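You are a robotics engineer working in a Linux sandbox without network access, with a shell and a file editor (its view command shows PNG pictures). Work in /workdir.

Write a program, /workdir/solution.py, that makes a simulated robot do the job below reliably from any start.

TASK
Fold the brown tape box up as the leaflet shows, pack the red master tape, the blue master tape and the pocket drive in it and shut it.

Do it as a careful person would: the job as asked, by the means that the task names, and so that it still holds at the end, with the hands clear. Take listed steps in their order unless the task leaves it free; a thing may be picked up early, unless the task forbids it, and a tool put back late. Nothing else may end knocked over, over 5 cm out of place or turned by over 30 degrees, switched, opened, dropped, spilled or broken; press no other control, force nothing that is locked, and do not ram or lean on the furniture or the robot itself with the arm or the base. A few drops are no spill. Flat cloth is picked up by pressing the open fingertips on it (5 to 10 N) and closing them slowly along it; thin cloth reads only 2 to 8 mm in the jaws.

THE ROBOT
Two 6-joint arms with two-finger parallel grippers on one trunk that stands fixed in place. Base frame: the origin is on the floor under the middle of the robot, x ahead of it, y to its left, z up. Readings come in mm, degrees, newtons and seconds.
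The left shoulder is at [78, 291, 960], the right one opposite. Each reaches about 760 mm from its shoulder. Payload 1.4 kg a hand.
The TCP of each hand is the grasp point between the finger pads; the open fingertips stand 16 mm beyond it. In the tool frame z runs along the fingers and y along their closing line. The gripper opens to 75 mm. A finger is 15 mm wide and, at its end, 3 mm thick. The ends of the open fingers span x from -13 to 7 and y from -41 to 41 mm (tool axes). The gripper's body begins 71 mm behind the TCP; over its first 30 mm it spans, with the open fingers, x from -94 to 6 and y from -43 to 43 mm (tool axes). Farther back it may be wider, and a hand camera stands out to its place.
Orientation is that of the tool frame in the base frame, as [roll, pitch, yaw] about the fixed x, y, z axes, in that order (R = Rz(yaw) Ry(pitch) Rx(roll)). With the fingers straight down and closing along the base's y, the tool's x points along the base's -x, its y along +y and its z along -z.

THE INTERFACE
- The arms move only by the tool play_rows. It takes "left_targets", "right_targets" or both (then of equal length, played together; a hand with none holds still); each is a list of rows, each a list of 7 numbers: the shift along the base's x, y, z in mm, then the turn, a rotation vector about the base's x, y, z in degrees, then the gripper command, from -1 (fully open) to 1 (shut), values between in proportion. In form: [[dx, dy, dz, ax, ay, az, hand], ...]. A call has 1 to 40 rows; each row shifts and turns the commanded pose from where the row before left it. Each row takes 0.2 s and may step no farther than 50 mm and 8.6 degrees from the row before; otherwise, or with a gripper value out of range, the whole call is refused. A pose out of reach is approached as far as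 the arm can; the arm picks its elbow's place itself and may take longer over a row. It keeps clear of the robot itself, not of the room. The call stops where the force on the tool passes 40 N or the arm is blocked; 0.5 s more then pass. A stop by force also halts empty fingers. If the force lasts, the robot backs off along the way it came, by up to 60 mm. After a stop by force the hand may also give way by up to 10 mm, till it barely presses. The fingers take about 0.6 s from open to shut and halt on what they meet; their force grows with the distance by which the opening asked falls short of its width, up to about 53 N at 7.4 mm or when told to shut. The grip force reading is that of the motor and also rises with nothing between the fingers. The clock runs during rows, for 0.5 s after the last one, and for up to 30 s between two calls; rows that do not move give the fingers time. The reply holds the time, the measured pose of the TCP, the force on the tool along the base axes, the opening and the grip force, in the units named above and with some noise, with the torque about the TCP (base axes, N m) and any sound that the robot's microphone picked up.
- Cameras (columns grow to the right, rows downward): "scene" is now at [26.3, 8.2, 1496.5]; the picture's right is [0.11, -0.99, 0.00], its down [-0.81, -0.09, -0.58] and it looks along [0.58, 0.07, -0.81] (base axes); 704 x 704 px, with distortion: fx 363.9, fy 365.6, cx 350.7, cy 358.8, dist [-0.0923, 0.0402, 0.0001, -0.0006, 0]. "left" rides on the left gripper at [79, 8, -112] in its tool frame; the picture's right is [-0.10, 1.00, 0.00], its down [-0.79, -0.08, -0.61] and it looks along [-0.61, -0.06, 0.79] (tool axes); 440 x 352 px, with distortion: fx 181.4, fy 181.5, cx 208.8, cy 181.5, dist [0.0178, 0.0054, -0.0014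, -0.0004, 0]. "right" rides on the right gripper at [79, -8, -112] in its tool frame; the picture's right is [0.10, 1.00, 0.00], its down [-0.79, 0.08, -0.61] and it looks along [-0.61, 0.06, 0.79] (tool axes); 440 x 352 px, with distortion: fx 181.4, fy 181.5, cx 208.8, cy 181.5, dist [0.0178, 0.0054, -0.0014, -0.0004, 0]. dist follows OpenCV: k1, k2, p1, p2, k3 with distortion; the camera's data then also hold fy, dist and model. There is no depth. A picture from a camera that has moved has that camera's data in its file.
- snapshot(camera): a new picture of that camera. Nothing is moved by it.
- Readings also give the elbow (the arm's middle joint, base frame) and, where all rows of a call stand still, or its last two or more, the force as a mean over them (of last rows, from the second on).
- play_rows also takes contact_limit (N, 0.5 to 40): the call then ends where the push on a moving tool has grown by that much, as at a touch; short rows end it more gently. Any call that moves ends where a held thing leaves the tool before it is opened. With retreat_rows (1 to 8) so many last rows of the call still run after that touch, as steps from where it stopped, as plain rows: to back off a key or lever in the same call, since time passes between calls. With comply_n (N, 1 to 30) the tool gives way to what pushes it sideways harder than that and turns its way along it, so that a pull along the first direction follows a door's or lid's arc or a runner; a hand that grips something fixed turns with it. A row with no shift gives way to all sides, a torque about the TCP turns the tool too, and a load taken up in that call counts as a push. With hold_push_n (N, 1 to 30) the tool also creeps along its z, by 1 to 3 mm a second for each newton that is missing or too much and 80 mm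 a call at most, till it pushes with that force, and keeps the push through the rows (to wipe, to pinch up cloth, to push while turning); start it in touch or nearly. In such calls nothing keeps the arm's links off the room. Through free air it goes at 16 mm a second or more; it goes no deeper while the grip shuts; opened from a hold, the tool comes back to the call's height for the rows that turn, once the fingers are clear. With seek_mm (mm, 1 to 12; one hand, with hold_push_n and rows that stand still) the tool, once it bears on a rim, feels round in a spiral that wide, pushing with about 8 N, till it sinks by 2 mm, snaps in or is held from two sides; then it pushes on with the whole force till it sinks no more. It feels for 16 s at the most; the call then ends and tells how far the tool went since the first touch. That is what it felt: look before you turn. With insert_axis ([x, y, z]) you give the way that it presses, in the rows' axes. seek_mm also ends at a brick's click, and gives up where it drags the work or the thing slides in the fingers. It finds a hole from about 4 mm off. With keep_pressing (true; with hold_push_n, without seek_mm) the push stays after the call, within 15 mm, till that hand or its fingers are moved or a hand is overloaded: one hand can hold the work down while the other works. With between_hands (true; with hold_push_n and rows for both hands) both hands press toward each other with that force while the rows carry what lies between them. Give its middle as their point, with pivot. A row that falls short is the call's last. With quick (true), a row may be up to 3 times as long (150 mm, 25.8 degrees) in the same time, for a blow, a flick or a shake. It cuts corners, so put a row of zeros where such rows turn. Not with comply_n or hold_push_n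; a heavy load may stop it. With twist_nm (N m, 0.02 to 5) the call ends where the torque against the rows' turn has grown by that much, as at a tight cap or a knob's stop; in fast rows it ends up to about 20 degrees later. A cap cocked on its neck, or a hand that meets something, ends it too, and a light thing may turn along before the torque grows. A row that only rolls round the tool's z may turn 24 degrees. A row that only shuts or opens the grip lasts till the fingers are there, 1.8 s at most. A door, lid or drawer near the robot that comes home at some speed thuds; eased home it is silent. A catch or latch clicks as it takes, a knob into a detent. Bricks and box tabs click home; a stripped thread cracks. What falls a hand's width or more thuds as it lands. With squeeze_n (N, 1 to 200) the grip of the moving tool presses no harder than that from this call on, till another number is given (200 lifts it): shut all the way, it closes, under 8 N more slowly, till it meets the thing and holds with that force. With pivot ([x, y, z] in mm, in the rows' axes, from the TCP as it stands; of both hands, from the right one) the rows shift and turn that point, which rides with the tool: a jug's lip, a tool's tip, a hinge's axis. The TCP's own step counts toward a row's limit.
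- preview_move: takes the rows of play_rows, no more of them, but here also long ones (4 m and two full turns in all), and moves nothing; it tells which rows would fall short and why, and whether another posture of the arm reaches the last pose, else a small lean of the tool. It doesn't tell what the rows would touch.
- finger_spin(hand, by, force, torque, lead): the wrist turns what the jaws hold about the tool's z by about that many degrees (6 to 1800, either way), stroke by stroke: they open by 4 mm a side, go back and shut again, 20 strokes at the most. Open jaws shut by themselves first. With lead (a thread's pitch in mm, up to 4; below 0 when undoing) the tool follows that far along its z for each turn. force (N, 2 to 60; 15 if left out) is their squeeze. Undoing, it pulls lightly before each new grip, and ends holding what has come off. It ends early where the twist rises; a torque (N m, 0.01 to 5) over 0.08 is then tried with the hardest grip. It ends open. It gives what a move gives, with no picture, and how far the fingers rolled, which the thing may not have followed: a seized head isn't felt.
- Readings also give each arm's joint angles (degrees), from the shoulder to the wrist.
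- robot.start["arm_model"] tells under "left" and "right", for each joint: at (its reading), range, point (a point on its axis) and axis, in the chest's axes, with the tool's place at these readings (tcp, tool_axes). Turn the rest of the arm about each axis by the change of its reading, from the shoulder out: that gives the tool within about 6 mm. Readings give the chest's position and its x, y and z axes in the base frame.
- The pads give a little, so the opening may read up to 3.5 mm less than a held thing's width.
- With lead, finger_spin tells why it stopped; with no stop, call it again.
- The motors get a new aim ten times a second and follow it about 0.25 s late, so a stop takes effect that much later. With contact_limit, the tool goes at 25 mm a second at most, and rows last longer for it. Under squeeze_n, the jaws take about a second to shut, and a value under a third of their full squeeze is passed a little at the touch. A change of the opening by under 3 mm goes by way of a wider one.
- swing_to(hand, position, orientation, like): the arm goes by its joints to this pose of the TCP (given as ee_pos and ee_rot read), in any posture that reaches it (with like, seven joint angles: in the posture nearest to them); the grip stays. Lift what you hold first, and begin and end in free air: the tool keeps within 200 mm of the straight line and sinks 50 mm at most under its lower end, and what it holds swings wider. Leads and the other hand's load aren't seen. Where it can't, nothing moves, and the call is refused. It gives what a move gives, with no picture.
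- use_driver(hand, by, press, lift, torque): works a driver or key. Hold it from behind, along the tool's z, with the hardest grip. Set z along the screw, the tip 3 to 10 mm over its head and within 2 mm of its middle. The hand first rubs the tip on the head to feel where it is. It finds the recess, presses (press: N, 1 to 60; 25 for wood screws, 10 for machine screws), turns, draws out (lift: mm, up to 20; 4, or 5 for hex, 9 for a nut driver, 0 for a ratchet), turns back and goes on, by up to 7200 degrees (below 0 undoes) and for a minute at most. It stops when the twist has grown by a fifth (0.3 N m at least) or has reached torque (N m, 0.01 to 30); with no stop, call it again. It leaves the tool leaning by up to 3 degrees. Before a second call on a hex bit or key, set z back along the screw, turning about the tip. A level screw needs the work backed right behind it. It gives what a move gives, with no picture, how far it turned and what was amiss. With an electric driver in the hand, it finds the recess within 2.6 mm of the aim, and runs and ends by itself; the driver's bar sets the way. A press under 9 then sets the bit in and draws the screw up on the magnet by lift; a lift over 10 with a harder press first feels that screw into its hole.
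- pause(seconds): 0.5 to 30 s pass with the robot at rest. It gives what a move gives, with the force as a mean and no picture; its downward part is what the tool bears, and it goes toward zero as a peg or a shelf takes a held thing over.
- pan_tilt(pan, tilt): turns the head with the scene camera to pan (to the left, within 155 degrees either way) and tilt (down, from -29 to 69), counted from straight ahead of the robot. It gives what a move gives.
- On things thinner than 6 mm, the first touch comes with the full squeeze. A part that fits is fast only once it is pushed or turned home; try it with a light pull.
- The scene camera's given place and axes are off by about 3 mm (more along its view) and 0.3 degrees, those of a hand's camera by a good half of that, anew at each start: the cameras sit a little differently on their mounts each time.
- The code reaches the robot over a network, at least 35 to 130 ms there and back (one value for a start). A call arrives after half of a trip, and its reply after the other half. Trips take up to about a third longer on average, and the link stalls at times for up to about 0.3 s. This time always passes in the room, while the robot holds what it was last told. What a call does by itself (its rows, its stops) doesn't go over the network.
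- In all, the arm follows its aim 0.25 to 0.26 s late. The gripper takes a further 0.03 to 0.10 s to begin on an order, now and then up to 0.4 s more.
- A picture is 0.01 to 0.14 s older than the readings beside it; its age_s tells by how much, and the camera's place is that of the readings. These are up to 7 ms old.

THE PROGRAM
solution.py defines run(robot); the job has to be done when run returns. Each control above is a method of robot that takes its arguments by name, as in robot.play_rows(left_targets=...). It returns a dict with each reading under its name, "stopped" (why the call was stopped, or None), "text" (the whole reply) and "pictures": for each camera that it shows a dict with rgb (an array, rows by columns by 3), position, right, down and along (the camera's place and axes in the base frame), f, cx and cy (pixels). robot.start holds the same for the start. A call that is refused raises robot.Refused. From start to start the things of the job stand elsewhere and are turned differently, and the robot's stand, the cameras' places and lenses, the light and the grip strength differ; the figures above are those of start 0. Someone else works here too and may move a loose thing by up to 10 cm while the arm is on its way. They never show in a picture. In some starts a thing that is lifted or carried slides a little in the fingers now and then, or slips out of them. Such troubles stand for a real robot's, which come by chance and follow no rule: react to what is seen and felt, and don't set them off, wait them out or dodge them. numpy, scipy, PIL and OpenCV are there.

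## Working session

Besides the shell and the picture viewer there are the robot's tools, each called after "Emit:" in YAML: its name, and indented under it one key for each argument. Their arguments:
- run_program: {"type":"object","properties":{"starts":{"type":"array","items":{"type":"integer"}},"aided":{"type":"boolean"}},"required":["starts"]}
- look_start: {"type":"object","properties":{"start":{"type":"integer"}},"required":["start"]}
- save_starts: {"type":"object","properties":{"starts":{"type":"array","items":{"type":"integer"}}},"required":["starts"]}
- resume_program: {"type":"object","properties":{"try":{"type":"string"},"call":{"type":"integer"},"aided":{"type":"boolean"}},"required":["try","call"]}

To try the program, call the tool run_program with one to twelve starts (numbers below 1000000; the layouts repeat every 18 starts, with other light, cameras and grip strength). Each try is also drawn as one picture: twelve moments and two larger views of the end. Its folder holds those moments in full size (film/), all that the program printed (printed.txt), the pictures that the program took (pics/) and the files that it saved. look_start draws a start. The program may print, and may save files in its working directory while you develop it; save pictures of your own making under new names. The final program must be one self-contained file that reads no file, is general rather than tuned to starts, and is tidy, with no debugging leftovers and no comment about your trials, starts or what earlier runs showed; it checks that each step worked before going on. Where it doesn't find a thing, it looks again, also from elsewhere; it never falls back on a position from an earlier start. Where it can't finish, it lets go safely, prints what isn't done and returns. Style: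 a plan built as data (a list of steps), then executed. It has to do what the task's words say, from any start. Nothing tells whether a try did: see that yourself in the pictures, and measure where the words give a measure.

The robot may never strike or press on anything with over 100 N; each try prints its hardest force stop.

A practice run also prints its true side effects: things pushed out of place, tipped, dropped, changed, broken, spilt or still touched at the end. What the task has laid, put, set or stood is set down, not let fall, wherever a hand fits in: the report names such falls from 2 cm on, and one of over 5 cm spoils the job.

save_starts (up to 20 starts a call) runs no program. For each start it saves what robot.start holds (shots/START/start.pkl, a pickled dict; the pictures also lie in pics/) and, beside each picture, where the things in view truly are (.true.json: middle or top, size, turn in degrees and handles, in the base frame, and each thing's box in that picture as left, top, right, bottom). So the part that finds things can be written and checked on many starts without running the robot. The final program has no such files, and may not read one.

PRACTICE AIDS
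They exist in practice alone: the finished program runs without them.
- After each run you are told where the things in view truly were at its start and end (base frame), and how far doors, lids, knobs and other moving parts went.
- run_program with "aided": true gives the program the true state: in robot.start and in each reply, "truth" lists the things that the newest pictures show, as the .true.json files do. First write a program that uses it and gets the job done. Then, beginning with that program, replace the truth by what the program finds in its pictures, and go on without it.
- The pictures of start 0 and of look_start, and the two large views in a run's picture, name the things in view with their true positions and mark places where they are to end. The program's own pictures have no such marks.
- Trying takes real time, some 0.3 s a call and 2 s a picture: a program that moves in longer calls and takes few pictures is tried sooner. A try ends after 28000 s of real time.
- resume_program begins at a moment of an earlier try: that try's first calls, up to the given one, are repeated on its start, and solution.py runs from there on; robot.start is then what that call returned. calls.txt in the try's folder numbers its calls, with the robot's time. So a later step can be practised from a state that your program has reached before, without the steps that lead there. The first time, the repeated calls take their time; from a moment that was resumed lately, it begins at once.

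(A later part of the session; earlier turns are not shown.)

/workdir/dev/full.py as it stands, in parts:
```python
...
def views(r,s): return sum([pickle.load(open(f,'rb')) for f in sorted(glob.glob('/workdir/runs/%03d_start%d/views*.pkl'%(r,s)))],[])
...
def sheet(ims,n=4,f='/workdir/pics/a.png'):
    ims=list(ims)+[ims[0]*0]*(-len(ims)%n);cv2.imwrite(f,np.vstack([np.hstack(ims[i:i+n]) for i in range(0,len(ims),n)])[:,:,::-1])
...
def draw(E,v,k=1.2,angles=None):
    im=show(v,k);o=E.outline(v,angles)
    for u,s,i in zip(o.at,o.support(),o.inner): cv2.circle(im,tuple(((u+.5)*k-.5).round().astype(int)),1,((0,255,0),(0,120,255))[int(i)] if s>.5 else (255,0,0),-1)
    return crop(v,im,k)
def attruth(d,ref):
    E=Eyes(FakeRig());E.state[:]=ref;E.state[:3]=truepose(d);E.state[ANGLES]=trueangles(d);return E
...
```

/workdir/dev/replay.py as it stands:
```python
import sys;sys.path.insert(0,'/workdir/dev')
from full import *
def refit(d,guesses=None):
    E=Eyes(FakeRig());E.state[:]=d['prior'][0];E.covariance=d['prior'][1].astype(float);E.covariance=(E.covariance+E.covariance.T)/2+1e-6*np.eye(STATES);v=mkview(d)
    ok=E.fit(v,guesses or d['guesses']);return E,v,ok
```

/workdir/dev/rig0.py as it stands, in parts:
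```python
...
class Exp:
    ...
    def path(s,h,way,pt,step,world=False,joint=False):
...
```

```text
truly, parts that move: brown tape box left back ear turns from 90 (shut) to 0 (open) degrees: 0 at the start, -13.8 to 165.2 on the way, 93.8 at the end; brown tape box left side turns from 90 (shut) to 0 (open) degrees: 0 at the start, 0 to 141.7 on the way, 90.3 at the end; brown tape box left lid wing turns from 90 (shut) to 0 (open) degrees: 0 at the start, 0 to 0 on the way, 0 at the end; brown tape box left front ear turns from 90 (shut) to 0 (open) degrees: -0 at the start, -13.7 to 151.1 on the way, 89.6 at the end; brown tape box back wall turns from 90 (shut) to 0 (open) degrees: -0 at the start, -1 to 1.5 on the way, -0.1 at the end; brown tape box lid turns from 90 (shut) to 0 (open) degrees: 0 at the start, -0.2 to 0.6 on the way, 0.1 at the end; brown tape box wall top turns from 90 (shut) to 0 (open) degrees: -0 at the start, -3.3 to 80.9 on the way, 80.9 at the end; brown tape box inner wall turns from 90 (shut) to 0 (open) degrees: -0 at the start, -0 to 112.3 on the way, 98.2 at the end
trouble: the inner wall did not lock
trouble: the inner wall did not lock
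The box is folded, packed and shut.

start 106: the program ran to its end; ended at 640 s after 325 calls; force stops 1, the hardest at 40 N; side effects: none; picture: runs/060_start106/film.png
truly, at the start (base frame, mm): brown tape box middle [425.0, 139.0, 751.0], turned 21.0 degrees; master tape middle [351.0, -312.0, 758.0], turned -113.0 degrees; brown tape box inside top [424.0, 140.0, 753.0], turned 21.0 degrees; master tape middle [351.0, -173.0, 758.0], turned 123.0 degrees; pocket drive middle [569.0, -156.0, 758.0], turned -60.0 degrees; brown tape box left side middle [316.0, 96.0, 751.0], turned to 0.0 degrees (shut 90.0, open 0.0); brown tape box left front ear middle [361.0, -18.0, 751.0], turned to -0.0 degrees (shut 90.0, open 0.0); brown tape box left back ear middle [272.0, 209.0, 751.0], turned to 0.0 degrees (shut 90.0, open 0.0); brown tape box front wall middle [470.0, 25.0, 751.0], turned to -0.0 degrees (shut 90.0, open 0.0); brown tape box wall top middle [480.0, -2.0, 751.0], turned to -0.0 degrees (shut 90.0, open 0.0); brown tape box back wall middle [381.0, 252.0, 751.0], turned to -0.0 degrees (shut 90.0, open 0.0); brown tape box inner wall middle [491.0, -29.0, 751.0], turned to 0.0 degrees (shut 90.0, open 0.0); brown tape box right side middle [534.0, 181.0, 751.0], turned to 0.0 degrees (shut 90.0, open 0.0); brown tape box right front ear middle [579.0, 67.0, 751.0], turned to -0.0 degrees (shut 90.0, open 0.0); brown tape box left lid wing middle [237.0, 326.0, 751.0], turned to 0.0 degrees (shut 90.0, open 0.0); brown tape box right back ear middle [490.0, 295.0, 751.0], turned to 0.0 degrees (shut 90.0, open 0.0)
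truly, at the end (base frame, mm): brown tape box middle [397.0, 135.0, 752.0], turned 10.0 degrees; master tape middle [351.0, -312.0, 758.0], turned -113.0 degrees; brown tape box inside top [396.0, 137.0, 753.0], turned 10.0 degrees; master tape middle [351.0, -173.0, 758.0], turned 123.0 degrees; pocket drive middle [461.0, -229.0, 758.0], turned 2.0 degrees; brown tape box left lid wing middle [251.0, 357.0, 752.0], turned to 0.0 degrees (shut 90.0, open 0.0); brown tape box lid flap middle [338.0, 482.0, 752.0], turned to 0.4 degrees (shut 90.0, open 0.0); brown tape box lid middle [357.0, 371.0, 751.0], turned to 0.0 degrees (shut 90.0, open 0.0); brown tape box left back ear middle [320.0, 215.0, 776.0], turned to 93.4 degrees (shut 90.0, open 0.0); brown tape box back wall middle [376.0, 256.0, 752.0], turned to -0.0 degrees (shut 90.0, open 0.0); brown tape box right lid wing middle [462.0, 393.0, 752.0], turned to 0.1 degrees (shut 90.0, open 0.0); brown tape box right back ear middle [444.0, 238.0, 777.0], turned to 90.3 degrees (shut 90.0, open 0.0); brown tape box left side middle [307.0, 120.0, 777.0], turned to 91.2 degrees (shut 90.0, open 0.0)
truly, parts that move: brown tape box left side turns from 90 (shut) to 0 (open) degrees: 0 at the start, 0 to 143 on the way, 91.2 at the end; brown tape box left front ear turns from 90 (shut) to 0 (open) degrees: -0 at the start, -18.4 to 152.2 on the way, 89.6 at the end; brown tape box left back ear turns from 90 (shut) to 0 (open) degrees: 0 at the start, -18.4 to 164.2 on the way, 93.4 at the end; brown tape box front wall turns from 90 (shut) to 0 (open) degrees: -0 at the start, -1.8 to 91.3 on the way, 89.4 at the end; brown tape box wall top turns from 90 (shut) to 0 (open) degrees: -0 at the start, -0.2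 to 98.2 on the way, 90.7 at the end; brown tape box back wall turns from 90 (shut) to 0 (open) degrees: -0 at the start, -1.5 to 1.5 on the way, -0 at the end; brown tape box inner wall turns from 90 (shut) to 0 (open) degrees: 0 at the start, 0 to 109.3 on the way, 88.5 at the end; brown tape box right side turns from 90 (shut) to 0 (open) degrees: 0 at the start, 0 to 144.1 on the way, 89.3 at the end
trouble: the inner wall did not lock
The box is folded, packed and shut.

start 126: the program ran to its end; ended at 852 s after 439 calls; force stops 0; side effects: none; picture: runs/060_start126/film.png
truly, at the start (base frame, mm): brown tape box middle [473.0, 196.0, 751.0], turned -17.0 degrees; master tape middle [379.0, -229.0, 758.0], turned -100.0 degrees; brown tape box inside top [474.0, 197.0, 753.0], turned -17.0 degrees; master tape middle [735.0, -82.0, 758.0], turned -60.0 degrees; pocket drive middle [519.0, -97.0, 758.0], turned 22.0 degrees; brown tape box left front ear middle [325.0, 113.0, 751.0], turned to -0.0 degrees (shut 90.0, open 0.0); brown tape box left side middle [361.0, 230.0, 751.0], turned to 0.0 degrees (shut 90.0, open 0.0); brown tape box front wall middle [437.0, 79.0, 751.0], turned to -0.0 degrees (shut 90.0, open 0.0); brown tape box wall top middle [428.0, 51.0, 751.0], turned to 0.0 degrees (shut 90.0, open 0.0); brown tape box inner wall middle [420.0, 24.0, 751.0], turned to 0.0 degrees (shut 90.0, open 0.0); brown tape box left back ear middle [398.0, 347.0, 751.0], turned to 0.0 degrees (shut 90.0, open 0.0); brown tape box back wall middle [509.0, 312.0, 751.0], turned to -0.0 degrees (shut 90.0, open 0.0); brown tape box right front ear middle [548.0, 44.0, 751.0], turned to -0.0 degrees (shut 90.0, open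 0.0); brown tape box right side middle [585.0, 161.0, 751.0], turned to 0.0 degrees (shut 90.0, open 0.0); brown tape box left lid wing middle [443.0, 459.0, 751.0], turned to 0.0 degrees (shut 90.0, open 0.0); brown tape box right back ear middle [621.0, 277.0, 751.0], turned to 0.0 degrees (shut 90.0, open 0.0)
truly, at the end (base frame, mm): brown tape box middle [410.0, 127.0, 752.0], turned 1.0 degrees; master tape middle [379.0, -229.0, 758.0], turned -100.0 degrees; brown tape box inside top [410.0, 129.0, 753.0], turned 1.0 degrees; master tape middle [461.0, -429.0, 758.0], turned -1.0 degrees; pocket drive middle [462.0, -312.0, 758.0], turned 0.0 degrees; brown tape box left lid wing middle [301.0, 369.0, 752.0], turned to 0.1 degrees (shut 90.0, open 0.0); brown tape box lid flap middle [407.0, 479.0, 752.0], turned to 0.1 degrees (shut 90.0, open 0.0); brown tape box lid middle [408.0, 367.0, 751.0], turned to 0.1 degrees (shut 90.0, open 0.0); brown tape box left back ear middle [347.0, 218.0, 777.0], turned to 93.1 degrees (shut 90.0, open 0.0); brown tape box back wall middle [409.0, 250.0, 752.0], turned to -0.1 degrees (shut 90.0, open 0.0); brown tape box left side middle [319.0, 126.0, 777.0], turned to 90.8 degrees (shut 90.0, open 0.0); brown tape box right lid wing middle [515.0, 371.0, 752.0], turned to 0.2 degrees (shut 90.0, open 0.0); brown tape box right back ear middle [473.0, 225.0, 778.0], turned to 83.2 degrees (shut 90.0, open 0.0)
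truly, parts that move: brown tape box left front ear turns from 90 (shut) to 0 (open) degrees: -0 at the start, -17.3 to 152.1 on the way, 89.6 at the end; brown tape box left side turns from 90 (shut) to 0 (open) degrees: 0 at the start, 0 to 142.5 on the way, 90.8 at the end; brown tape box front wall turns from 90 (shut) to 0 (open) degrees: -0 at the start, -2.7 to 91.2 on the way, 89.5 at the end; brown tape box wall top turns from 90 (shut) to 0 (open) degrees: 0 at the start, -0.2 to 98.1 on the way, 85.7 at the end; brown tape box inner wall turns from 90 (shut) to 0 (open) degrees: 0 at the start, 0 to 110.9 on the way, 93.4 at the end; brown tape box left back ear turns from 90 (shut) to 0 (open) degrees: 0 at the start, -17.2 to 163.9 on the way, 93.1 at the end; brown tape box back wall turns from 90 (shut) to 0 (open) degrees: -0 at the start, -1.3 to 1.4 on the way, -0.1 at the end; brown tape box right front ear turns from 90 (shut) to 0 (open) degrees: -0 at the start, -1.3 to 144.9 on the way, 89.6 at the end
trouble: the inner wall did not lock
trouble: the inner wall did not lock
The box is folded, packed and shut.

start 128: the program ran to its end; ended at 667 s after 341 calls; force stops 0; side effects: none; picture: runs/060_start128/film.png
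truly, at the start (base frame, mm): brown tape box middle [396.0, 18.0, 751.0], turned 31.0 degrees; master tape middle [401.0, -340.0, 758.0], turned -48.0 degrees; brown tape box inside top [395.0, 19.0, 753.0], turned 31.0 degrees; master tape middle [438.0, -197.0, 761.0], turned -91.0 degrees; pocket drive middle [609.0, -185.0, 758.0], turned 33.0 degrees; brown tape box left back ear middle [234.0, 63.0, 751.0], turned to 0.0 degrees (shut 90.0, open 0.0); brown tape box left side middle [295.0, -42.0, 751.0], turned to 0.0 degrees (shut 90.0, open 0.0); brown tape box back wall middle [334.0, 123.0, 751.0], turned to -0.0 degrees (shut 90.0, open 0.0); brown tape box left front ear middle [358.0, -147.0, 751.0], turned to 0.0 degrees (shut 90.0, open 0.0); brown tape box left lid wing middle [180.0, 172.0, 751.0], turned to 0.0 degrees (shut 90.0, open 0.0); brown tape box lid middle [274.0, 224.0, 751.0], turned to 0.0 degrees (shut 90.0, open 0.0); brown tape box inner wall middle [488.0, -137.0, 751.0], turned to -0.0 degrees (shut 90.0, open 0.0); brown tape box wall top middle [473.0, -112.0, 752.0], turned to -0.0 degrees (shut 90.0, open 0.0); brown tape box front wall middle [459.0, -87.0, 752.0], turned to 0.0 degrees (shut 90.0, open 0.0); brown tape box right back ear middle [435.0, 182.0, 751.0], turned to 0.0 degrees (shut 90.0, open 0.0); brown tape box right side middle [497.0, 78.0, 752.0], turned to -0.0 degrees (shut 90.0, open 0.0)
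truly, at the end (base frame, mm): brown tape box middle [402.0, 131.0, 752.0], turned 9.0 degrees; master tape middle [401.0, -340.0, 758.0], turned -48.0 degrees; brown tape box inside top [402.0, 133.0, 753.0], turned 9.0 degrees; master tape middle [303.0, -248.0, 758.0], turned 179.0 degrees; pocket drive middle [466.0, -226.0, 758.0], turned -3.0 degrees; brown tape box left lid wing middle [257.0, 353.0, 752.0], turned to 0.4 degrees (shut 90.0, open 0.0); brown tape box lid flap middle [344.0, 478.0, 752.0], turned to 0.1 degrees (shut 90.0, open 0.0); brown tape box lid middle [363.0, 367.0, 751.0], turned to 0.1 degrees (shut 90.0, open 0.0); brown tape box left back ear middle [325.0, 211.0, 776.0], turned to 93.6 degrees (shut 90.0, open 0.0); brown tape box back wall middle [382.0, 252.0, 752.0], turned to -0.1 degrees (shut 90.0, open 0.0); brown tape box right lid wing middle [468.0, 388.0, 752.0], turned to 0.1 degrees (shut 90.0, open 0.0); brown tape box right back ear middle [449.0, 236.0, 777.0], turned to 86.0 degrees (shut 90.0, open 0.0); brown tape box left side middle [312.0, 116.0, 777.0], turned to 91.5 degrees (shut 90.0, open 0.0)
truly, parts that move: brown tape box left back ear turns from 90 (shut) to 0 (open) degrees: 0 at the start, -32.3 to 164.8 on the way, 93.6 at the end; brown tape box left side turns from 90 (shut) to 0 (open) degrees: 0 at the start, 0 to 148 on the way, 91.5 at the end; brown tape box back wall turns from 90 (shut) to 0 (open) degrees: -0 at the start, -2 to 1.6 on the way, -0.1 at the end; brown tape box left front ear turns from 90 (shut) to 0 (open) degrees: 0 at the start, -32.4 to 152.6 on the way, 89.6 at the end; brown tape box left lid wing turns from 90 (shut) to 0 (open) degrees: 0 at the start, 0 to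 0.5 on the way, 0.4 at the end; brown tape box lid turns from 90 (shut) to 0 (open) degrees: 0 at the start, -0.2 to 0.4 on the way, 0.1 at the end; brown tape box inner wall turns from 90 (shut) to 0 (open) degrees: -0 at the start, -0.1 to 107.3 on the way, 92.3 at the end; brown tape box wall top turns from 90 (shut) to 0 (open) degrees: -0 at the start, -0.2 to 97.8 on the way, 86.9 at the end
trouble: the far front ear is not in the jaws
trouble: the inner wall did not lock
The box is folded, packed and shut.

start 131: the program ran to its end; ended at 792 s after 396 calls; force stops 0; side effects: none; picture: runs/060_start131/film.png
truly, at the start (base frame, mm): brown tape box middle [461.0, 178.0, 751.0], turned -19.0 degrees; master tape middle [380.0, -98.0, 758.0], turned 16.0 degrees; brown tape box inside top [461.0, 180.0, 753.0], turned -19.0 degrees; master tape middle [622.0, -43.0, 758.0], turned -172.0 degrees; pocket drive middle [559.0, -135.0, 758.0], turned -16.0 degrees; brown tape box left front ear middle [310.0, 101.0, 751.0], turned to -0.0 degrees (shut 90.0, open 0.0); brown tape box left side middle [350.0, 217.0, 751.0], turned to 0.0 degrees (shut 90.0, open 0.0); brown tape box front wall middle [420.0, 63.0, 751.0], turned to -0.0 degrees (shut 90.0, open 0.0); brown tape box wall top middle [411.0, 36.0, 751.0], turned to 0.0 degrees (shut 90.0, open 0.0); brown tape box inner wall middle [402.0, 9.0, 751.0], turned to 0.0 degrees (shut 90.0, open 0.0); brown tape box left back ear middle [390.0, 332.0, 751.0], turned to 0.0 degrees (shut 90.0, open 0.0); brown tape box right front ear middle [531.0, 24.0, 751.0], turned to -0.0 degrees (shut 90.0, open 0.0); brown tape box back wall middle [501.0, 294.0, 751.0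], turned to -0.0 degrees (shut 90.0, open 0.0); brown tape box right side middle [571.0, 140.0, 751.0], turned to 0.0 degrees (shut 90.0, open 0.0); brown tape box right back ear middle [611.0, 255.0, 751.0], turned to 0.0 degrees (shut 90.0, open 0.0); brown tape box left lid wing middle [439.0, 443.0, 751.0], turned to 0.0 degrees (shut 90.0, open 0.0)
truly, at the end (base frame, mm): brown tape box middle [404.0, 131.0, 752.0], turned 0.0 degrees; master tape middle [380.0, -227.0, 758.0], turned -3.0 degrees; brown tape box inside top [404.0, 133.0, 753.0], turned 0.0 degrees; master tape middle [384.0, -404.0, 758.0], turned 179.0 degrees; pocket drive middle [464.0, -322.0, 758.0], turned 0.0 degrees; brown tape box left lid wing middle [295.0, 373.0, 752.0], turned to 0.0 degrees (shut 90.0, open 0.0); brown tape box lid flap middle [402.0, 483.0, 752.0], turned to 0.4 degrees (shut 90.0, open 0.0); brown tape box lid middle [403.0, 370.0, 751.0], turned to 0.1 degrees (shut 90.0, open 0.0); brown tape box left back ear middle [341.0, 222.0, 776.0], turned to 93.7 degrees (shut 90.0, open 0.0); brown tape box back wall middle [403.0, 253.0, 752.0], turned to -0.1 degrees (shut 90.0, open 0.0); brown tape box left side middle [313.0, 131.0, 777.0], turned to 91.5 degrees (shut 90.0, open 0.0); brown tape box right lid wing middle [510.0, 375.0, 752.0], turned to 0.0 degrees (shut 90.0, open 0.0); brown tape box right back ear middle [467.0, 227.0, 777.0], turned to 84.7 degrees (shut 90.0, open 0.0)
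truly, parts that move: brown tape box left front ear turns from 90 (shut) to 0 (open) degrees: -0 at the start, -22.1 to 152.5 on the way, 89.6 at the end; brown tape box left side turns from 90 (shut) to 0 (open) degrees: 0 at the start, 0 to 144.4 on the way, 91.5 at the end; brown tape box front wall turns from 90 (shut) to 0 (open) degrees: -0 at the start, -3.7 to 90.8 on the way, 89.5 at the end; brown tape box wall top turns from 90 (shut) to 0 (open) degrees: 0 at the start, -0.2 to 97.9 on the way, 88 at the end; brown tape box inner wall turns from 90 (shut) to 0 (open) degrees: 0 at the start, 0 to 110.8 on the way, 91.2 at the end; brown tape box left back ear turns from 90 (shut) to 0 (open) degrees: 0 at the start, -22 to 165 on the way, 93.7 at the end; brown tape box right front ear turns from 90 (shut) to 0 (open) degrees: -0 at the start, -6.6 to 147.6 on the way, 89.6 at the end; brown tape box back wall turns from 90 (shut) to 0 (open) degrees: -0 at the start, -2.3 to 1.1 on the way, -0.1 at the end
trouble: a move was stopped: row 4 (row 4: the arm would meet the other arm; short by 11.0 mm and 1.0 degrees)
The box is folded, packed and shut.

start 133: the program ran to its end; ended at 696 s after 337 calls; force stops 0; side effects: none; picture: runs/060_start133/film.png
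truly, at the start (base frame, mm): brown tape box middle [472.0, 62.0, 751.0], turned 14.0 degrees; master tape middle [368.0, -218.0, 758.0], turned 171.0 degrees; brown tape box inside top [472.0, 64.0, 753.0], turned 14.0 degrees; master tape middle [503.0, -296.0, 758.0], turned -176.0 degrees; pocket drive middle [621.0, -168.0, 758.0], turned -153.0 degrees; brown tape box left back ear middle [329.0, 151.0, 751.0], turned to 0.0 degrees (shut 90.0, open 0.0); brown tape box left side middle [358.0, 33.0, 751.0], turned to 0.0 degrees (shut 90.0, open 0.0); brown tape box left front ear middle [389.0, -85.0, 751.0], turned to -0.0 degrees (shut 90.0, open 0.0); brown tape box left lid wing middle [308.0, 271.0, 751.0], turned to 0.0 degrees (shut 90.0, open 0.0); brown tape box back wall middle [442.0, 181.0, 751.0], turned to -0.0 degrees (shut 90.0, open 0.0); brown tape box inner wall middle [516.0, -112.0, 751.0], turned to -0.0 degrees (shut 90.0, open 0.0); brown tape box wall top middle [509.0, -84.0, 751.0], turned to -0.0 degrees (shut 90.0, open 0.0); brown tape box front wall middle [502.0, -56.0, 751.0], turned to -0.0 degrees (shut 90.0, open 0.0); brown tape box lid middle [413.0, 294.0, 751.0], turned to 0.0 degrees (shut 90.0, open 0.0); brown tape box right back ear middle [555.0, 209.0, 751.0], turned to 0.0 degrees (shut 90.0, open 0.0); brown tape box right side middle [586.0, 91.0, 751.0], turned to 0.0 degrees (shut 90.0, open 0.0)
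truly, at the end (base frame, mm): brown tape box middle [407.0, 134.0, 752.0], turned 0.0 degrees; master tape middle [368.0, -218.0, 758.0], turned 171.0 degrees; brown tape box inside top [407.0, 135.0, 753.0], turned 0.0 degrees; master tape middle [503.0, -296.0, 758.0], turned -176.0 degrees; pocket drive middle [383.0, -346.0, 758.0], turned 180.0 degrees; brown tape box left lid wing middle [301.0, 377.0, 751.0], turned to -0.0 degrees (shut 90.0, open 0.0); brown tape box lid flap middle [408.0, 485.0, 752.0], turned to 0.1 degrees (shut 90.0, open 0.0); brown tape box lid middle [408.0, 373.0, 751.0], turned to 0.0 degrees (shut 90.0, open 0.0); brown tape box left back ear middle [345.0, 225.0, 776.0], turned to 93.7 degrees (shut 90.0, open 0.0); brown tape box back wall middle [408.0, 256.0, 752.0], turned to -0.0 degrees (shut 90.0, open 0.0); brown tape box left side middle [316.0, 134.0, 777.0], turned to 91.5 degrees (shut 90.0, open 0.0); brown tape box right lid wing middle [515.0, 376.0, 752.0], turned to 0.2 degrees (shut 90.0, open 0.0); brown tape box right back ear middle [471.0, 227.0, 777.0], turned to 89.7 degrees (shut 90.0, open 0.0)
truly, parts that move: brown tape box left back ear turns from 90 (shut) to 0 (open) degrees: 0 at the start, -20.1 to 164.7 on the way, 93.7 at the end; brown tape box left side turns from 90 (shut) to 0 (open) degrees: 0 at the start, 0 to 143.6 on the way, 91.5 at the end; brown tape box left front ear turns from 90 (shut) to 0 (open) degrees: -0 at the start, -20.1 to 152 on the way, 89.6 at the end; brown tape box left lid wing turns from 90 (shut) to 0 (open) degrees: 0 at the start, 0 to 0 on the way, -0 at the end; brown tape box back wall turns from 90 (shut) to 0 (open) degrees: -0 at the start, -0.9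 to 1.5 on the way, -0 at the end; brown tape box inner wall turns from 90 (shut) to 0 (open) degrees: -0 at the start, -0 to 108.2 on the way, 91.5 at the end; brown tape box wall top turns from 90 (shut) to 0 (open) degrees: -0 at the start, -0.2 to 97.9 on the way, 87.7 at the end; brown tape box front wall turns from 90 (shut) to 0 (open) degrees: -0 at the start, -1.7 to 90.6 on the way, 89.4 at the end
trouble: the inner wall did not lock
The box is folded, packed and shut.

start 135: the program ran to its end; ended at 345 s after 197 calls; force stops 1, the hardest at 40 N; side effects: none; picture: runs/060_start135/film.png
truly, at the start (base frame, mm): brown tape box middle [299.0, 153.0, 751.0], turned -14.0 degrees; master tape middle [229.0, -148.0, 758.0], turned -53.0 degrees; brown tape box inside top [300.0, 154.0, 753.0], turned -14.0 degrees; master tape middle [291.0, -273.0, 758.0], turned -155.0 degrees; pocket drive middle [460.0, -122.0, 758.0], turned -17.0 degrees; brown tape box front wall middle [270.0, 34.0, 751.0], turned to -0.0 degrees (shut 90.0, open 0.0); brown tape box right side middle [413.0, 125.0, 751.0], turned to 0.0 degrees (shut 90.0, open 0.0); brown tape box left side middle [185.0, 181.0, 751.0], turned to 0.0 degrees (shut 90.0, open 0.0); brown tape box back wall middle [328.0, 271.0, 751.0], turned to -0.0 degrees (shut 90.0, open 0.0); brown tape box wall top middle [263.0, 6.0, 751.0], turned to -0.0 degrees (shut 90.0, open 0.0); brown tape box right front ear middle [384.0, 6.0, 751.0], turned to -0.0 degrees (shut 90.0, open 0.0); brown tape box left front ear middle [156.0, 61.0, 751.0], turned to -0.0 degrees (shut 90.0, open 0.0); brown tape box inner wall middle [256.0, -22.0, 751.0], turned to 0.0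 degrees (shut 90.0, open 0.0); brown tape box right back ear middle [442.0, 243.0, 751.0], turned to 0.0 degrees (shut 90.0, open 0.0); brown tape box left back ear middle [215.0, 299.0, 751.0], turned to 0.0 degrees (shut 90.0, open 0.0); brown tape box lid middle [356.0, 385.0, 751.0], turned to 0.0 degrees (shut 90.0, open 0.0)
truly, at the end (base frame, mm): brown tape box middle [392.0, 138.0, 752.0], turned 18.0 degrees; master tape middle [395.0, -233.0, 758.0], turned 0.0 degrees; brown tape box inside top [392.0, 139.0, 753.0], turned 18.0 degrees; master tape middle [291.0, -273.0, 758.0], turned -155.0 degrees; pocket drive middle [395.0, -352.0, 758.0], turned -1.0 degrees; brown tape box right side middle [483.0, 166.0, 777.0], turned to 83.1 degrees (shut 90.0, open 0.0); brown tape box right back ear middle [446.0, 282.0, 777.0], turned to -0.3 degrees (shut 90.0, open 0.0); brown tape box right front ear middle [519.0, 49.0, 777.0], turned to -0.1 degrees (shut 90.0, open 0.0); brown tape box back wall middle [355.0, 254.0, 752.0], turned to -0.0 degrees (shut 90.0, open 0.0); brown tape box front wall middle [429.0, 21.0, 752.0], turned to 0.1 degrees (shut 90.0, open 0.0); brown tape box wall top middle [438.0, -6.0, 752.0], turned to -0.0 degrees (shut 90.0, open 0.0); brown tape box left side middle [281.0, 102.0, 752.0], turned to 0.2 degrees (shut 90.0, open 0.0); leaflet middle [632.0, 284.0, 883.0], turned -96.0 degrees; brown tape box inner wall middle [447.0, -34.0, 752.0], turned to -0.0 degrees (shut 90.0, open 0.0); brown tape box left back ear middle [244.0, 218.0, 752.0], turned to 0.3 degrees (shut 90.0, open 0.0); brown tape box left front ear middle [318.0, -14.0, 752.0], turned to 0.3 degrees (shut 90.0, open 0.0)
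truly, parts that move: brown tape box front wall turns from 90 (shut) to 0 (open) degrees: -0 at the start, -0 to 0.4 on the way, 0.1 at the end; brown tape box right side turns from 90 (shut) to 0 (open) degrees: 0 at the start, 0 to 138.6 on the way, 83.1 at the end; brown tape box left side turns from 90 (shut) to 0 (open) degrees: 0 at the start, 0 to 0.2 on the way, 0.2 at the end; brown tape box back wall turns from 90 (shut) to 0 (open) degrees: -0 at the start, -0.2 to 0.2 on the way, -0 at the end; brown tape box wall top turns from 90 (shut) to 0 (open) degrees: -0 at the start, -0.1 to -0 on the way, -0 at the end; brown tape box right front ear turns from 90 (shut) to 0 (open) degrees: -0 at the start, -6.1 to -0 on the way, -0.1 at the end; brown tape box left front ear turns from 90 (shut) to 0 (open) degrees: -0 at the start, -0 to 0.4 on the way, 0.3 at the end; brown tape box inner wall turns from 90 (shut) to 0 (open) degrees: 0 at the start, 0 to 0 on the way, -0 at the end
trouble: the box is not to be seen by the left camera
trouble: the box is not to be seen by the left camera
trouble: the box is not to be seen by the left camera
trouble: the box is not to be seen by the left camera
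trouble: the box is not to be seen by the left camera
trouble: the box is not to be seen by the left camera
Not done: fold up the far side; fold up the near side; fold in the ears; roll and lock the front wall (the box is not to be seen by the left camera).

start 137: the program ran to its end; ended at 682 s after 349 calls; force stops 1, the hardest at 40 N; side effects: none; picture: runs/060_start137/film.png
truly, at the start (base frame, mm): brown tape box middle [345.0, 273.0, 751.0], turned -25.0 degrees; master tape middle [404.0, -179.0, 758.0], turned 56.0 degrees; brown tape box inside top [346.0, 274.0, 753.0], turned -25.0 degrees; master tape middle [376.0, -44.0, 758.0], turned -145.0 degrees; pocket drive middle [517.0, -44.0, 758.0], turned 165.0 degrees; brown tape box front wall middle [293.0, 162.0, 751.0], turned to -0.0 degrees (shut 90.0, open 0.0); brown tape box wall top middle [280.0, 136.0, 751.0], turned to 0.0 degrees (shut 90.0, open 0.0); brown tape box right side middle [451.0, 223.0, 751.0], turned to 0.0 degrees (shut 90.0, open 0.0); brown tape box inner wall middle [268.0, 110.0, 751.0], turned to 0.0 degrees (shut 90.0, open 0.0); brown tape box right front ear middle [398.0, 112.0, 751.0], turned to -0.0 degrees (shut 90.0, open 0.0); brown tape box left side middle [239.0, 323.0, 751.0], turned to 0.0 degrees (shut 90.0, open 0.0); brown tape box left front ear middle [187.0, 212.0, 751.0], turned to -0.0 degrees (shut 90.0, open 0.0); brown tape box back wall middle [397.0, 383.0, 751.0], turned to -0.0 degrees (shut 90.0, open 0.0); brown tape box right back ear middle [503.0, 333.0, 751.0], turned to 0.0 degrees (shut 90.0, open 0.0); brown tape box left back ear middle [291.0, 433.0, 751.0], turned to 0.0 degrees (shut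 90.0, open 0.0); brown tape box lid middle [447.0, 489.0, 751.0], turned to 0.0 degrees (shut 90.0, open 0.0)
truly, at the end (base frame, mm): brown tape box middle [406.0, 126.0, 751.0], turned 6.0 degrees; master tape middle [404.0, -179.0, 758.0], turned 56.0 degrees; brown tape box inside top [406.0, 128.0, 753.0], turned 6.0 degrees; master tape middle [298.0, -227.0, 758.0], turned 180.0 degrees; pocket drive middle [439.0, -291.0, 758.0], turned 180.0 degrees; brown tape box left lid wing middle [272.0, 355.0, 752.0], turned to 0.4 degrees (shut 90.0, open 0.0); brown tape box lid flap middle [366.0, 476.0, 752.0], turned to 0.1 degrees (shut 90.0, open 0.0); brown tape box lid middle [379.0, 364.0, 752.0], turned to -0.0 degrees (shut 90.0, open 0.0); brown tape box left back ear middle [334.0, 210.0, 776.0], turned to 93.7 degrees (shut 90.0, open 0.0); brown tape box back wall middle [392.0, 248.0, 752.0], turned to 0.0 degrees (shut 90.0, open 0.0); brown tape box right lid wing middle [485.0, 380.0, 752.0], turned to 0.1 degrees (shut 90.0, open 0.0); brown tape box right back ear middle [459.0, 226.0, 778.0], turned to 89.9 degrees (shut 90.0, open 0.0); brown tape box left side middle [316.0, 116.0, 777.0], turned to 91.1 degrees (shut 90.0, open 0.0)
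truly, parts that move: brown tape box front wall turns from 90 (shut) to 0 (open) degrees: -0 at the start, -1.9 to 90.9 on the way, 89.5 at the end; brown tape box wall top turns from 90 (shut) to 0 (open) degrees: 0 at the start, -0.1 to 98.4 on the way, 80.5 at the end; brown tape box right side turns from 90 (shut) to 0 (open) degrees: 0 at the start, 0 to 141.6 on the way, 88.8 at the end; brown tape box inner wall turns from 90 (shut) to 0 (open) degrees: 0 at the start, 0 to 112 on the way, 98.6 at the end; brown tape box right front ear turns from 90 (shut) to 0 (open) degrees: -0 at the start, -10.6 to 150.2 on the way, 89.6 at the end; brown tape box left side turns from 90 (shut) to 0 (open) degrees: 0 at the start, 0 to 146.2 on the way, 91.1 at the end; brown tape box left front ear turns from 90 (shut) to 0 (open) degrees: -0 at the start, -27.1 to 151.5 on the way, 89.6 at the end; brown tape box back wall turns from 90 (shut) to 0 (open) degrees: -0 at the start, -1.6 to 1.7 on the way, 0 at the end
trouble: the inner wall did not lock
The box is folded, packed and shut.

start 138: the program ran to its end; ended at 612 s after 332 calls; force stops 1, the hardest at 40 N; side effects: none; picture: runs/060_start138/film.png
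truly, at the start (base frame, mm): brown tape box middle [363.0, 147.0, 751.0], turned -14.0 degrees; master tape middle [302.0, -277.0, 758.0], turned 100.0 degrees; brown tape box inside top [363.0, 148.0, 753.0], turned -14.0 degrees; master tape middle [303.0, -181.0, 758.0], turned 171.0 degrees; pocket drive middle [416.0, -202.0, 758.0], turned 146.0 degrees; brown tape box front wall middle [334.0, 28.0, 751.0], turned to -0.0 degrees (shut 90.0, open 0.0); brown tape box wall top middle [327.0, 0.0, 751.0], turned to -0.0 degrees (shut 90.0, open 0.0); brown tape box left front ear middle [220.0, 55.0, 751.0], turned to -0.0 degrees (shut 90.0, open 0.0); brown tape box left side middle [249.0, 174.0, 751.0], turned to 0.0 degrees (shut 90.0, open 0.0); brown tape box inner wall middle [320.0, -28.0, 751.0], turned to 0.0 degrees (shut 90.0, open 0.0); brown tape box right front ear middle [448.0, 0.0, 751.0], turned to -0.0 degrees (shut 90.0, open 0.0); brown tape box right side middle [477.0, 119.0, 751.0], turned to 0.0 degrees (shut 90.0, open 0.0); brown tape box back wall middle [391.0, 265.0, 751.0], turned to -0.0 degrees (shut 90.0, open 0.0); brown tape box left back ear middle [278.0, 292.0, 751.0], turned to 0.0 degrees (shut 90.0, open 0.0); brown tape box right back ear middle [505.0, 237.0, 751.0], turned to 0.0 degrees (shut 90.0, open 0.0); brown tape box lid middle [419.0, 379.0, 751.0], turned to 0.0 degrees (shut 90.0, open 0.0)
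truly, at the end (base frame, mm): brown tape box middle [400.0, 133.0, 752.0], turned 8.0 degrees; master tape middle [302.0, -277.0, 758.0], turned 100.0 degrees; brown tape box inside top [399.0, 135.0, 753.0], turned 8.0 degrees; master tape middle [303.0, -181.0, 758.0], turned 171.0 degrees; pocket drive middle [416.0, -202.0, 758.0], turned 146.0 degrees; brown tape box left lid wing middle [260.0, 359.0, 752.0], turned to 0.4 degrees (shut 90.0, open 0.0); brown tape box lid flap middle [351.0, 482.0, 752.0], turned to 0.1 degrees (shut 90.0, open 0.0); brown tape box lid middle [367.0, 370.0, 751.0], turned to 0.0 degrees (shut 90.0, open 0.0); brown tape box left back ear middle [325.0, 215.0, 776.0], turned to 93.5 degrees (shut 90.0, open 0.0); brown tape box back wall middle [383.0, 254.0, 752.0], turned to -0.0 degrees (shut 90.0, open 0.0); brown tape box right lid wing middle [472.0, 388.0, 752.0], turned to 0.1 degrees (shut 90.0, open 0.0); brown tape box right back ear middle [450.0, 235.0, 778.0], turned to 89.4 degrees (shut 90.0, open 0.0); brown tape box left side middle [310.0, 121.0, 777.0], turned to 91.5 degrees (shut 90.0, open 0.0)
truly, parts that move: brown tape box front wall turns from 90 (shut) to 0 (open) degrees: -0 at the start, -4.9 to 91.2 on the way, 89.5 at the end; brown tape box wall top turns from 90 (shut) to 0 (open) degrees: -0 at the start, -0.2 to 90.5 on the way, 83.8 at the end; brown tape box left front ear turns from 90 (shut) to 0 (open) degrees: -0 at the start, -14.5 to 151.5 on the way, 89.6 at the end; brown tape box left side turns from 90 (shut) to 0 (open) degrees: 0 at the start, 0 to 143.1 on the way, 91.5 at the end; brown tape box inner wall turns from 90 (shut) to 0 (open) degrees: 0 at the start, 0 to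 109.4 on the way, 95.3 at the end; brown tape box right front ear turns from 90 (shut) to 0 (open) degrees: -0 at the start, -16.1 to 152.5 on the way, 89.6 at the end; brown tape box right side turns from 90 (shut) to 0 (open) degrees: 0 at the start, 0 to 143.5 on the way, 88.9 at the end; brown tape box back wall turns from 90 (shut) to 0 (open) degrees: -0 at the start, -1 to 1.6 on the way, -0 at the end
trouble: the inner wall did not lock
The box is folded, packed and shut.

start 141: the program ran to its end; ended at 695 s after 359 calls; force stops 1, the hardest at 40 N; side effects: none; picture: runs/060_start141/film.png
truly, at the start (base frame, mm): brown tape box middle [537.0, 145.0, 751.0], turned 27.0 degrees; master tape middle [456.0, -270.0, 758.0], turned -42.0 degrees; brown tape box inside top [537.0, 146.0, 753.0], turned 27.0 degrees; master tape middle [650.0, -115.0, 758.0], turned -119.0 degrees; pocket drive middle [450.0, -161.0, 758.0], turned 171.0 degrees; brown tape box left back ear middle [378.0, 199.0, 751.0], turned to 0.0 degrees (shut 90.0, open 0.0); brown tape box left front ear middle [490.0, -18.0, 751.0], turned to -0.0 degrees (shut 90.0, open 0.0); brown tape box left side middle [433.0, 91.0, 751.0], turned to 0.0 degrees (shut 90.0, open 0.0); brown tape box left lid wing middle [331.0, 311.0, 751.0], turned to 0.0 degrees (shut 90.0, open 0.0); brown tape box back wall middle [481.0, 253.0, 751.0], turned to -0.0 degrees (shut 90.0, open 0.0); brown tape box inner wall middle [620.0, -15.0, 751.0], turned to -0.0 degrees (shut 90.0, open 0.0); brown tape box wall top middle [607.0, 11.0, 751.0], turned to -0.0 degrees (shut 90.0, open 0.0); brown tape box front wall middle [594.0, 36.0, 751.0], turned to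 -0.0 degrees (shut 90.0, open 0.0); brown tape box lid middle [427.0, 357.0, 751.0], turned to 0.0 degrees (shut 90.0, open 0.0); brown tape box lid flap middle [376.0, 457.0, 751.0], turned to 0.0 degrees (shut 90.0, open 0.0)
truly, at the end (base frame, mm): brown tape box middle [408.0, 126.0, 752.0], turned 1.0 degrees; master tape middle [456.0, -270.0, 758.0], turned -42.0 degrees; brown tape box inside top [408.0, 128.0, 753.0], turned 1.0 degrees; master tape middle [468.0, -466.0, 758.0], turned 179.0 degrees; pocket drive middle [409.0, -369.0, 758.0], turned 180.0 degrees; brown tape box left lid wing middle [299.0, 368.0, 751.0], turned to -0.0 degrees (shut 90.0, open 0.0); brown tape box lid flap middle [405.0, 478.0, 752.0], turned to 0.0 degrees (shut 90.0, open 0.0); brown tape box lid middle [406.0, 366.0, 751.0], turned to 0.1 degrees (shut 90.0, open 0.0); brown tape box left back ear middle [345.0, 217.0, 776.0], turned to 93.6 degrees (shut 90.0, open 0.0); brown tape box back wall middle [407.0, 249.0, 752.0], turned to -0.2 degrees (shut 90.0, open 0.0); brown tape box left side middle [317.0, 126.0, 777.0], turned to 91.5 degrees (shut 90.0, open 0.0); brown tape box right lid wing middle [513.0, 370.0, 752.0], turned to 0.1 degrees (shut 90.0, open 0.0); brown tape box right back ear middle [471.0, 222.0, 778.0], turned to 86.4 degrees (shut 90.0, open 0.0)
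truly, parts that move: brown tape box left back ear turns from 90 (shut) to 0 (open) degrees: 0 at the start, -12 to 164.7 on the way, 93.6 at the end; brown tape box left front ear turns from 90 (shut) to 0 (open) degrees: -0 at the start, -11.7 to 151.8 on the way, 89.6 at the end; brown tape box left side turns from 90 (shut) to 0 (open) degrees: 0 at the start, 0 to 141.8 on the way, 91.5 at the end; brown tape box left lid wing turns from 90 (shut) to 0 (open) degrees: 0 at the start, 0 to 0 on the way, -0 at the end; brown tape box back wall turns from 90 (shut) to 0 (open) degrees: -0 at the start, -1.6 to 1.6 on the way, -0.2 at the end; brown tape box inner wall turns from 90 (shut) to 0 (open) degrees: -0 at the start, -0 to 108.9 on the way, 93.6 at the end; brown tape box wall top turns from 90 (shut) to 0 (open) degrees: -0 at the start, -0.2 to 98.4 on the way, 85.6 at the end; brown tape box front wall turns from 90 (shut) to 0 (open) degrees: -0 at the start, -1.2 to 90.6 on the way, 89.5 at the end
trouble: the inner wall did not lock
The box is folded, packed and shut.
```

```bash
cd /workdir; tail -32 runs/060_start135/log.txt | cut -c1-170 | head -20; grep -B6 -A3 "TROUBLE" runs/060_start131/log.txt | cut -c1-200; grep -B4 -A1 "TROUBLE the far" runs/060_start128/log.txt | cut -c1-200;  grep -B4 -A1 "TROUBLE a move" runs/060_start114/log.txt | cut -c1-200; cat > /tmp/a.py <<'E'
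import sys;sys.path.insert(0,'/workdir/dev')
from replay import *
V=views(60,135);ims=[]
F=[d for d in V if d.get('found') is False and d['cam']=='left']
for d in F[:1]+F[-1:]:
    E,v,ok=refit(d);print(d['n'],ok,E.last,d['guesses'])
    ims.append(draw(E,v,1.5))
    E2=attruth(d,d['state']);ims.append(draw(E2,v,1.5))
sheet(ims,2)
E
python3 /tmp/a.py
```

```text
#69 look l  far side -0 0.95 0.60 s1 n93 d[0.8 1.2 0.5] 
#72   (the force on the tool passed i)
#75   stopped stopped in row 4 (left hand): the force on the too box(357,141,0)-12/0 
#80 look l  far side 0 0.90 0.44 s0 n162 d[1.4 1.  0.7] 
#85   pry from 0 tilt 51: 15/13 w63 F[ 3  0 20] a25 w23 F[-5  0 16] a8 (-2, 0, 0) box(359,140,0)-12/0 fS=8
#96   pry from 7 tilt 51: 17/15 w64 F[ 3 -2 19] a33 w23 F[-1  0 12] a12 (0, 0, 0) box(354,140,0)-12/0 fS=12
#108   pry from 12 tilt 51: 16/14 w54 F[ 5 -1 14] a31 w46 F[-5 -1 19] a64 (-2, 0, 0) box(348,142,0)-13/0 fS=64
#119   lift from 29 tilt 51: w 49>12 (0, 0, 0) box(341,143,0)-13/0 fS=129
#129   (the arm was blocked (hand on)
#129   over from 74 tilt 46 w 23/22 (-1, 0, 0) [ 0. -1.  2.] box(337,144,0)-13/0 fS=124
#134 look l  far side 91 0.70 0.53 s2 n140 d[ 5.   1.3 -0. ] fS:91/83
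#140   moved box(392,138,1)18/0 
#145 look l FAILED far side 88 0.43 0.57 s0 n146 d[ 1.4  1.7 -0.1] fS:88/83
#145 look l FAILED far side 88 0.47 0.32 s0 n179 d[ 1.4  1.7 -0.1] fS:88/83
#145 TROUBLE the box is not to be seen by the left camera fS=83
#155 look l FAILED far side 87 0.51 0.56 s0 n143 d[ 1.3  1.7 -0.2] fS:87/83
#155 look l FAILED far side 87 0.50 0.56 s0 n144 d[ 1.3  1.7 -0.2] fS:87/83
#155 TROUBLE the box is not to be seen by the left camera 
#165 look l FAILED far side 87 0.48 0.55 s0 n144 d[ 1.4  1.7 -0.2] fS:87/83
#165 look l FAILED far side 87 0.49 0.55 s0 n143 d[ 1.4  1.7 -0.2] fS:87/83
#322 d179 r27 m170 o1 r want [-10 -65  57] is [ -9 -68  57] F [ 0 -2  7] w55 WT=75 fS=86 
#323 d187 r34 m170 o3 r want [-10 -59  51] is [ -9 -60  52] F [-1 -4  5] w53 nFE=94 WT=86 fS=89 
#323 SABOTAGE 1
#324 off r want [-10 -87 118] is [-11 -89 116] F [ 1  0 -1] w67 nFE=88 FW=52 WT=44 IW=1 fFE=84 fS=85 
#327   (et the other arm; short by 11.)
#328   anchor refused left
#329 TROUBLE a move was stopped: row 4 (row 4: the arm would meet the other arm; short by 11.0 mm and 1.0 degrees) box(395,136,0)6/0 nFE=87 nS=84
#330   anchor refused left
#343   moved box(400,131,1)0/0 
#348 square l want [-35  45   1] is [-41  48   2] F [-3  1 26] w52 box(400,131,0)0/0 nFE=89 nS=92 
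#204   ear -9 -9 2.1 box(385,119,1)11/1 nBE=-7 nS=90 FW=-2 fBE=86
#206   ear -9 -9 2.1 box(385,119,2)11/1 nBE=165 IW=2 FW=-4
#210 look l    0.69 0.81 s2 n191 d[ 2.5 -0.4  0.1] nFE:-2/-13 fFE:-4/-19
#212   ear -8 22 0.0 box(385,119,1)11/0 nBE=94 nS=86 IW=0 FW=0 fS=76
#212 TROUBLE the far front ear is not in the jaws 
#219   ears {'fBE': 87, 'nBE': 94, 'fFE': -32, 'nFE': -2} box(384,121,1)11/0 
#28 put r want [ -58 -388    6] is [ -60 -389    6] F [-1  0  2] w49  
#35 item r red tape 0.67 [ 554. -250.  157.] [-3.5  3.8  2. ]
#36   drag red tape [ 554. -250.  157.] [-30. -52.]
#37   (the force on the tool passed)
#40 TROUBLE a move was stopped: stopped in row 7 (right hand): the force on the tool passed its limit at 40 N (the readings are from after the stop); the commande 
#51 item r red tape 0.66 [ 552. -333.  159.] [-1.2  4.5  0. ]
145 False ([np.float64(0.43275175400624527), np.float64(0.5689175812477744)], np.float64(0.4302148948315037), 145) [{'far side': np.float64(88.52930471620934)}]
195 False ([np.float64(0.47491453951780127), np.float64(0.5551216861696551)], np.float64(0.043489667160883275), 146) [{'far side': np.float64(86.82984657207915)}]
```

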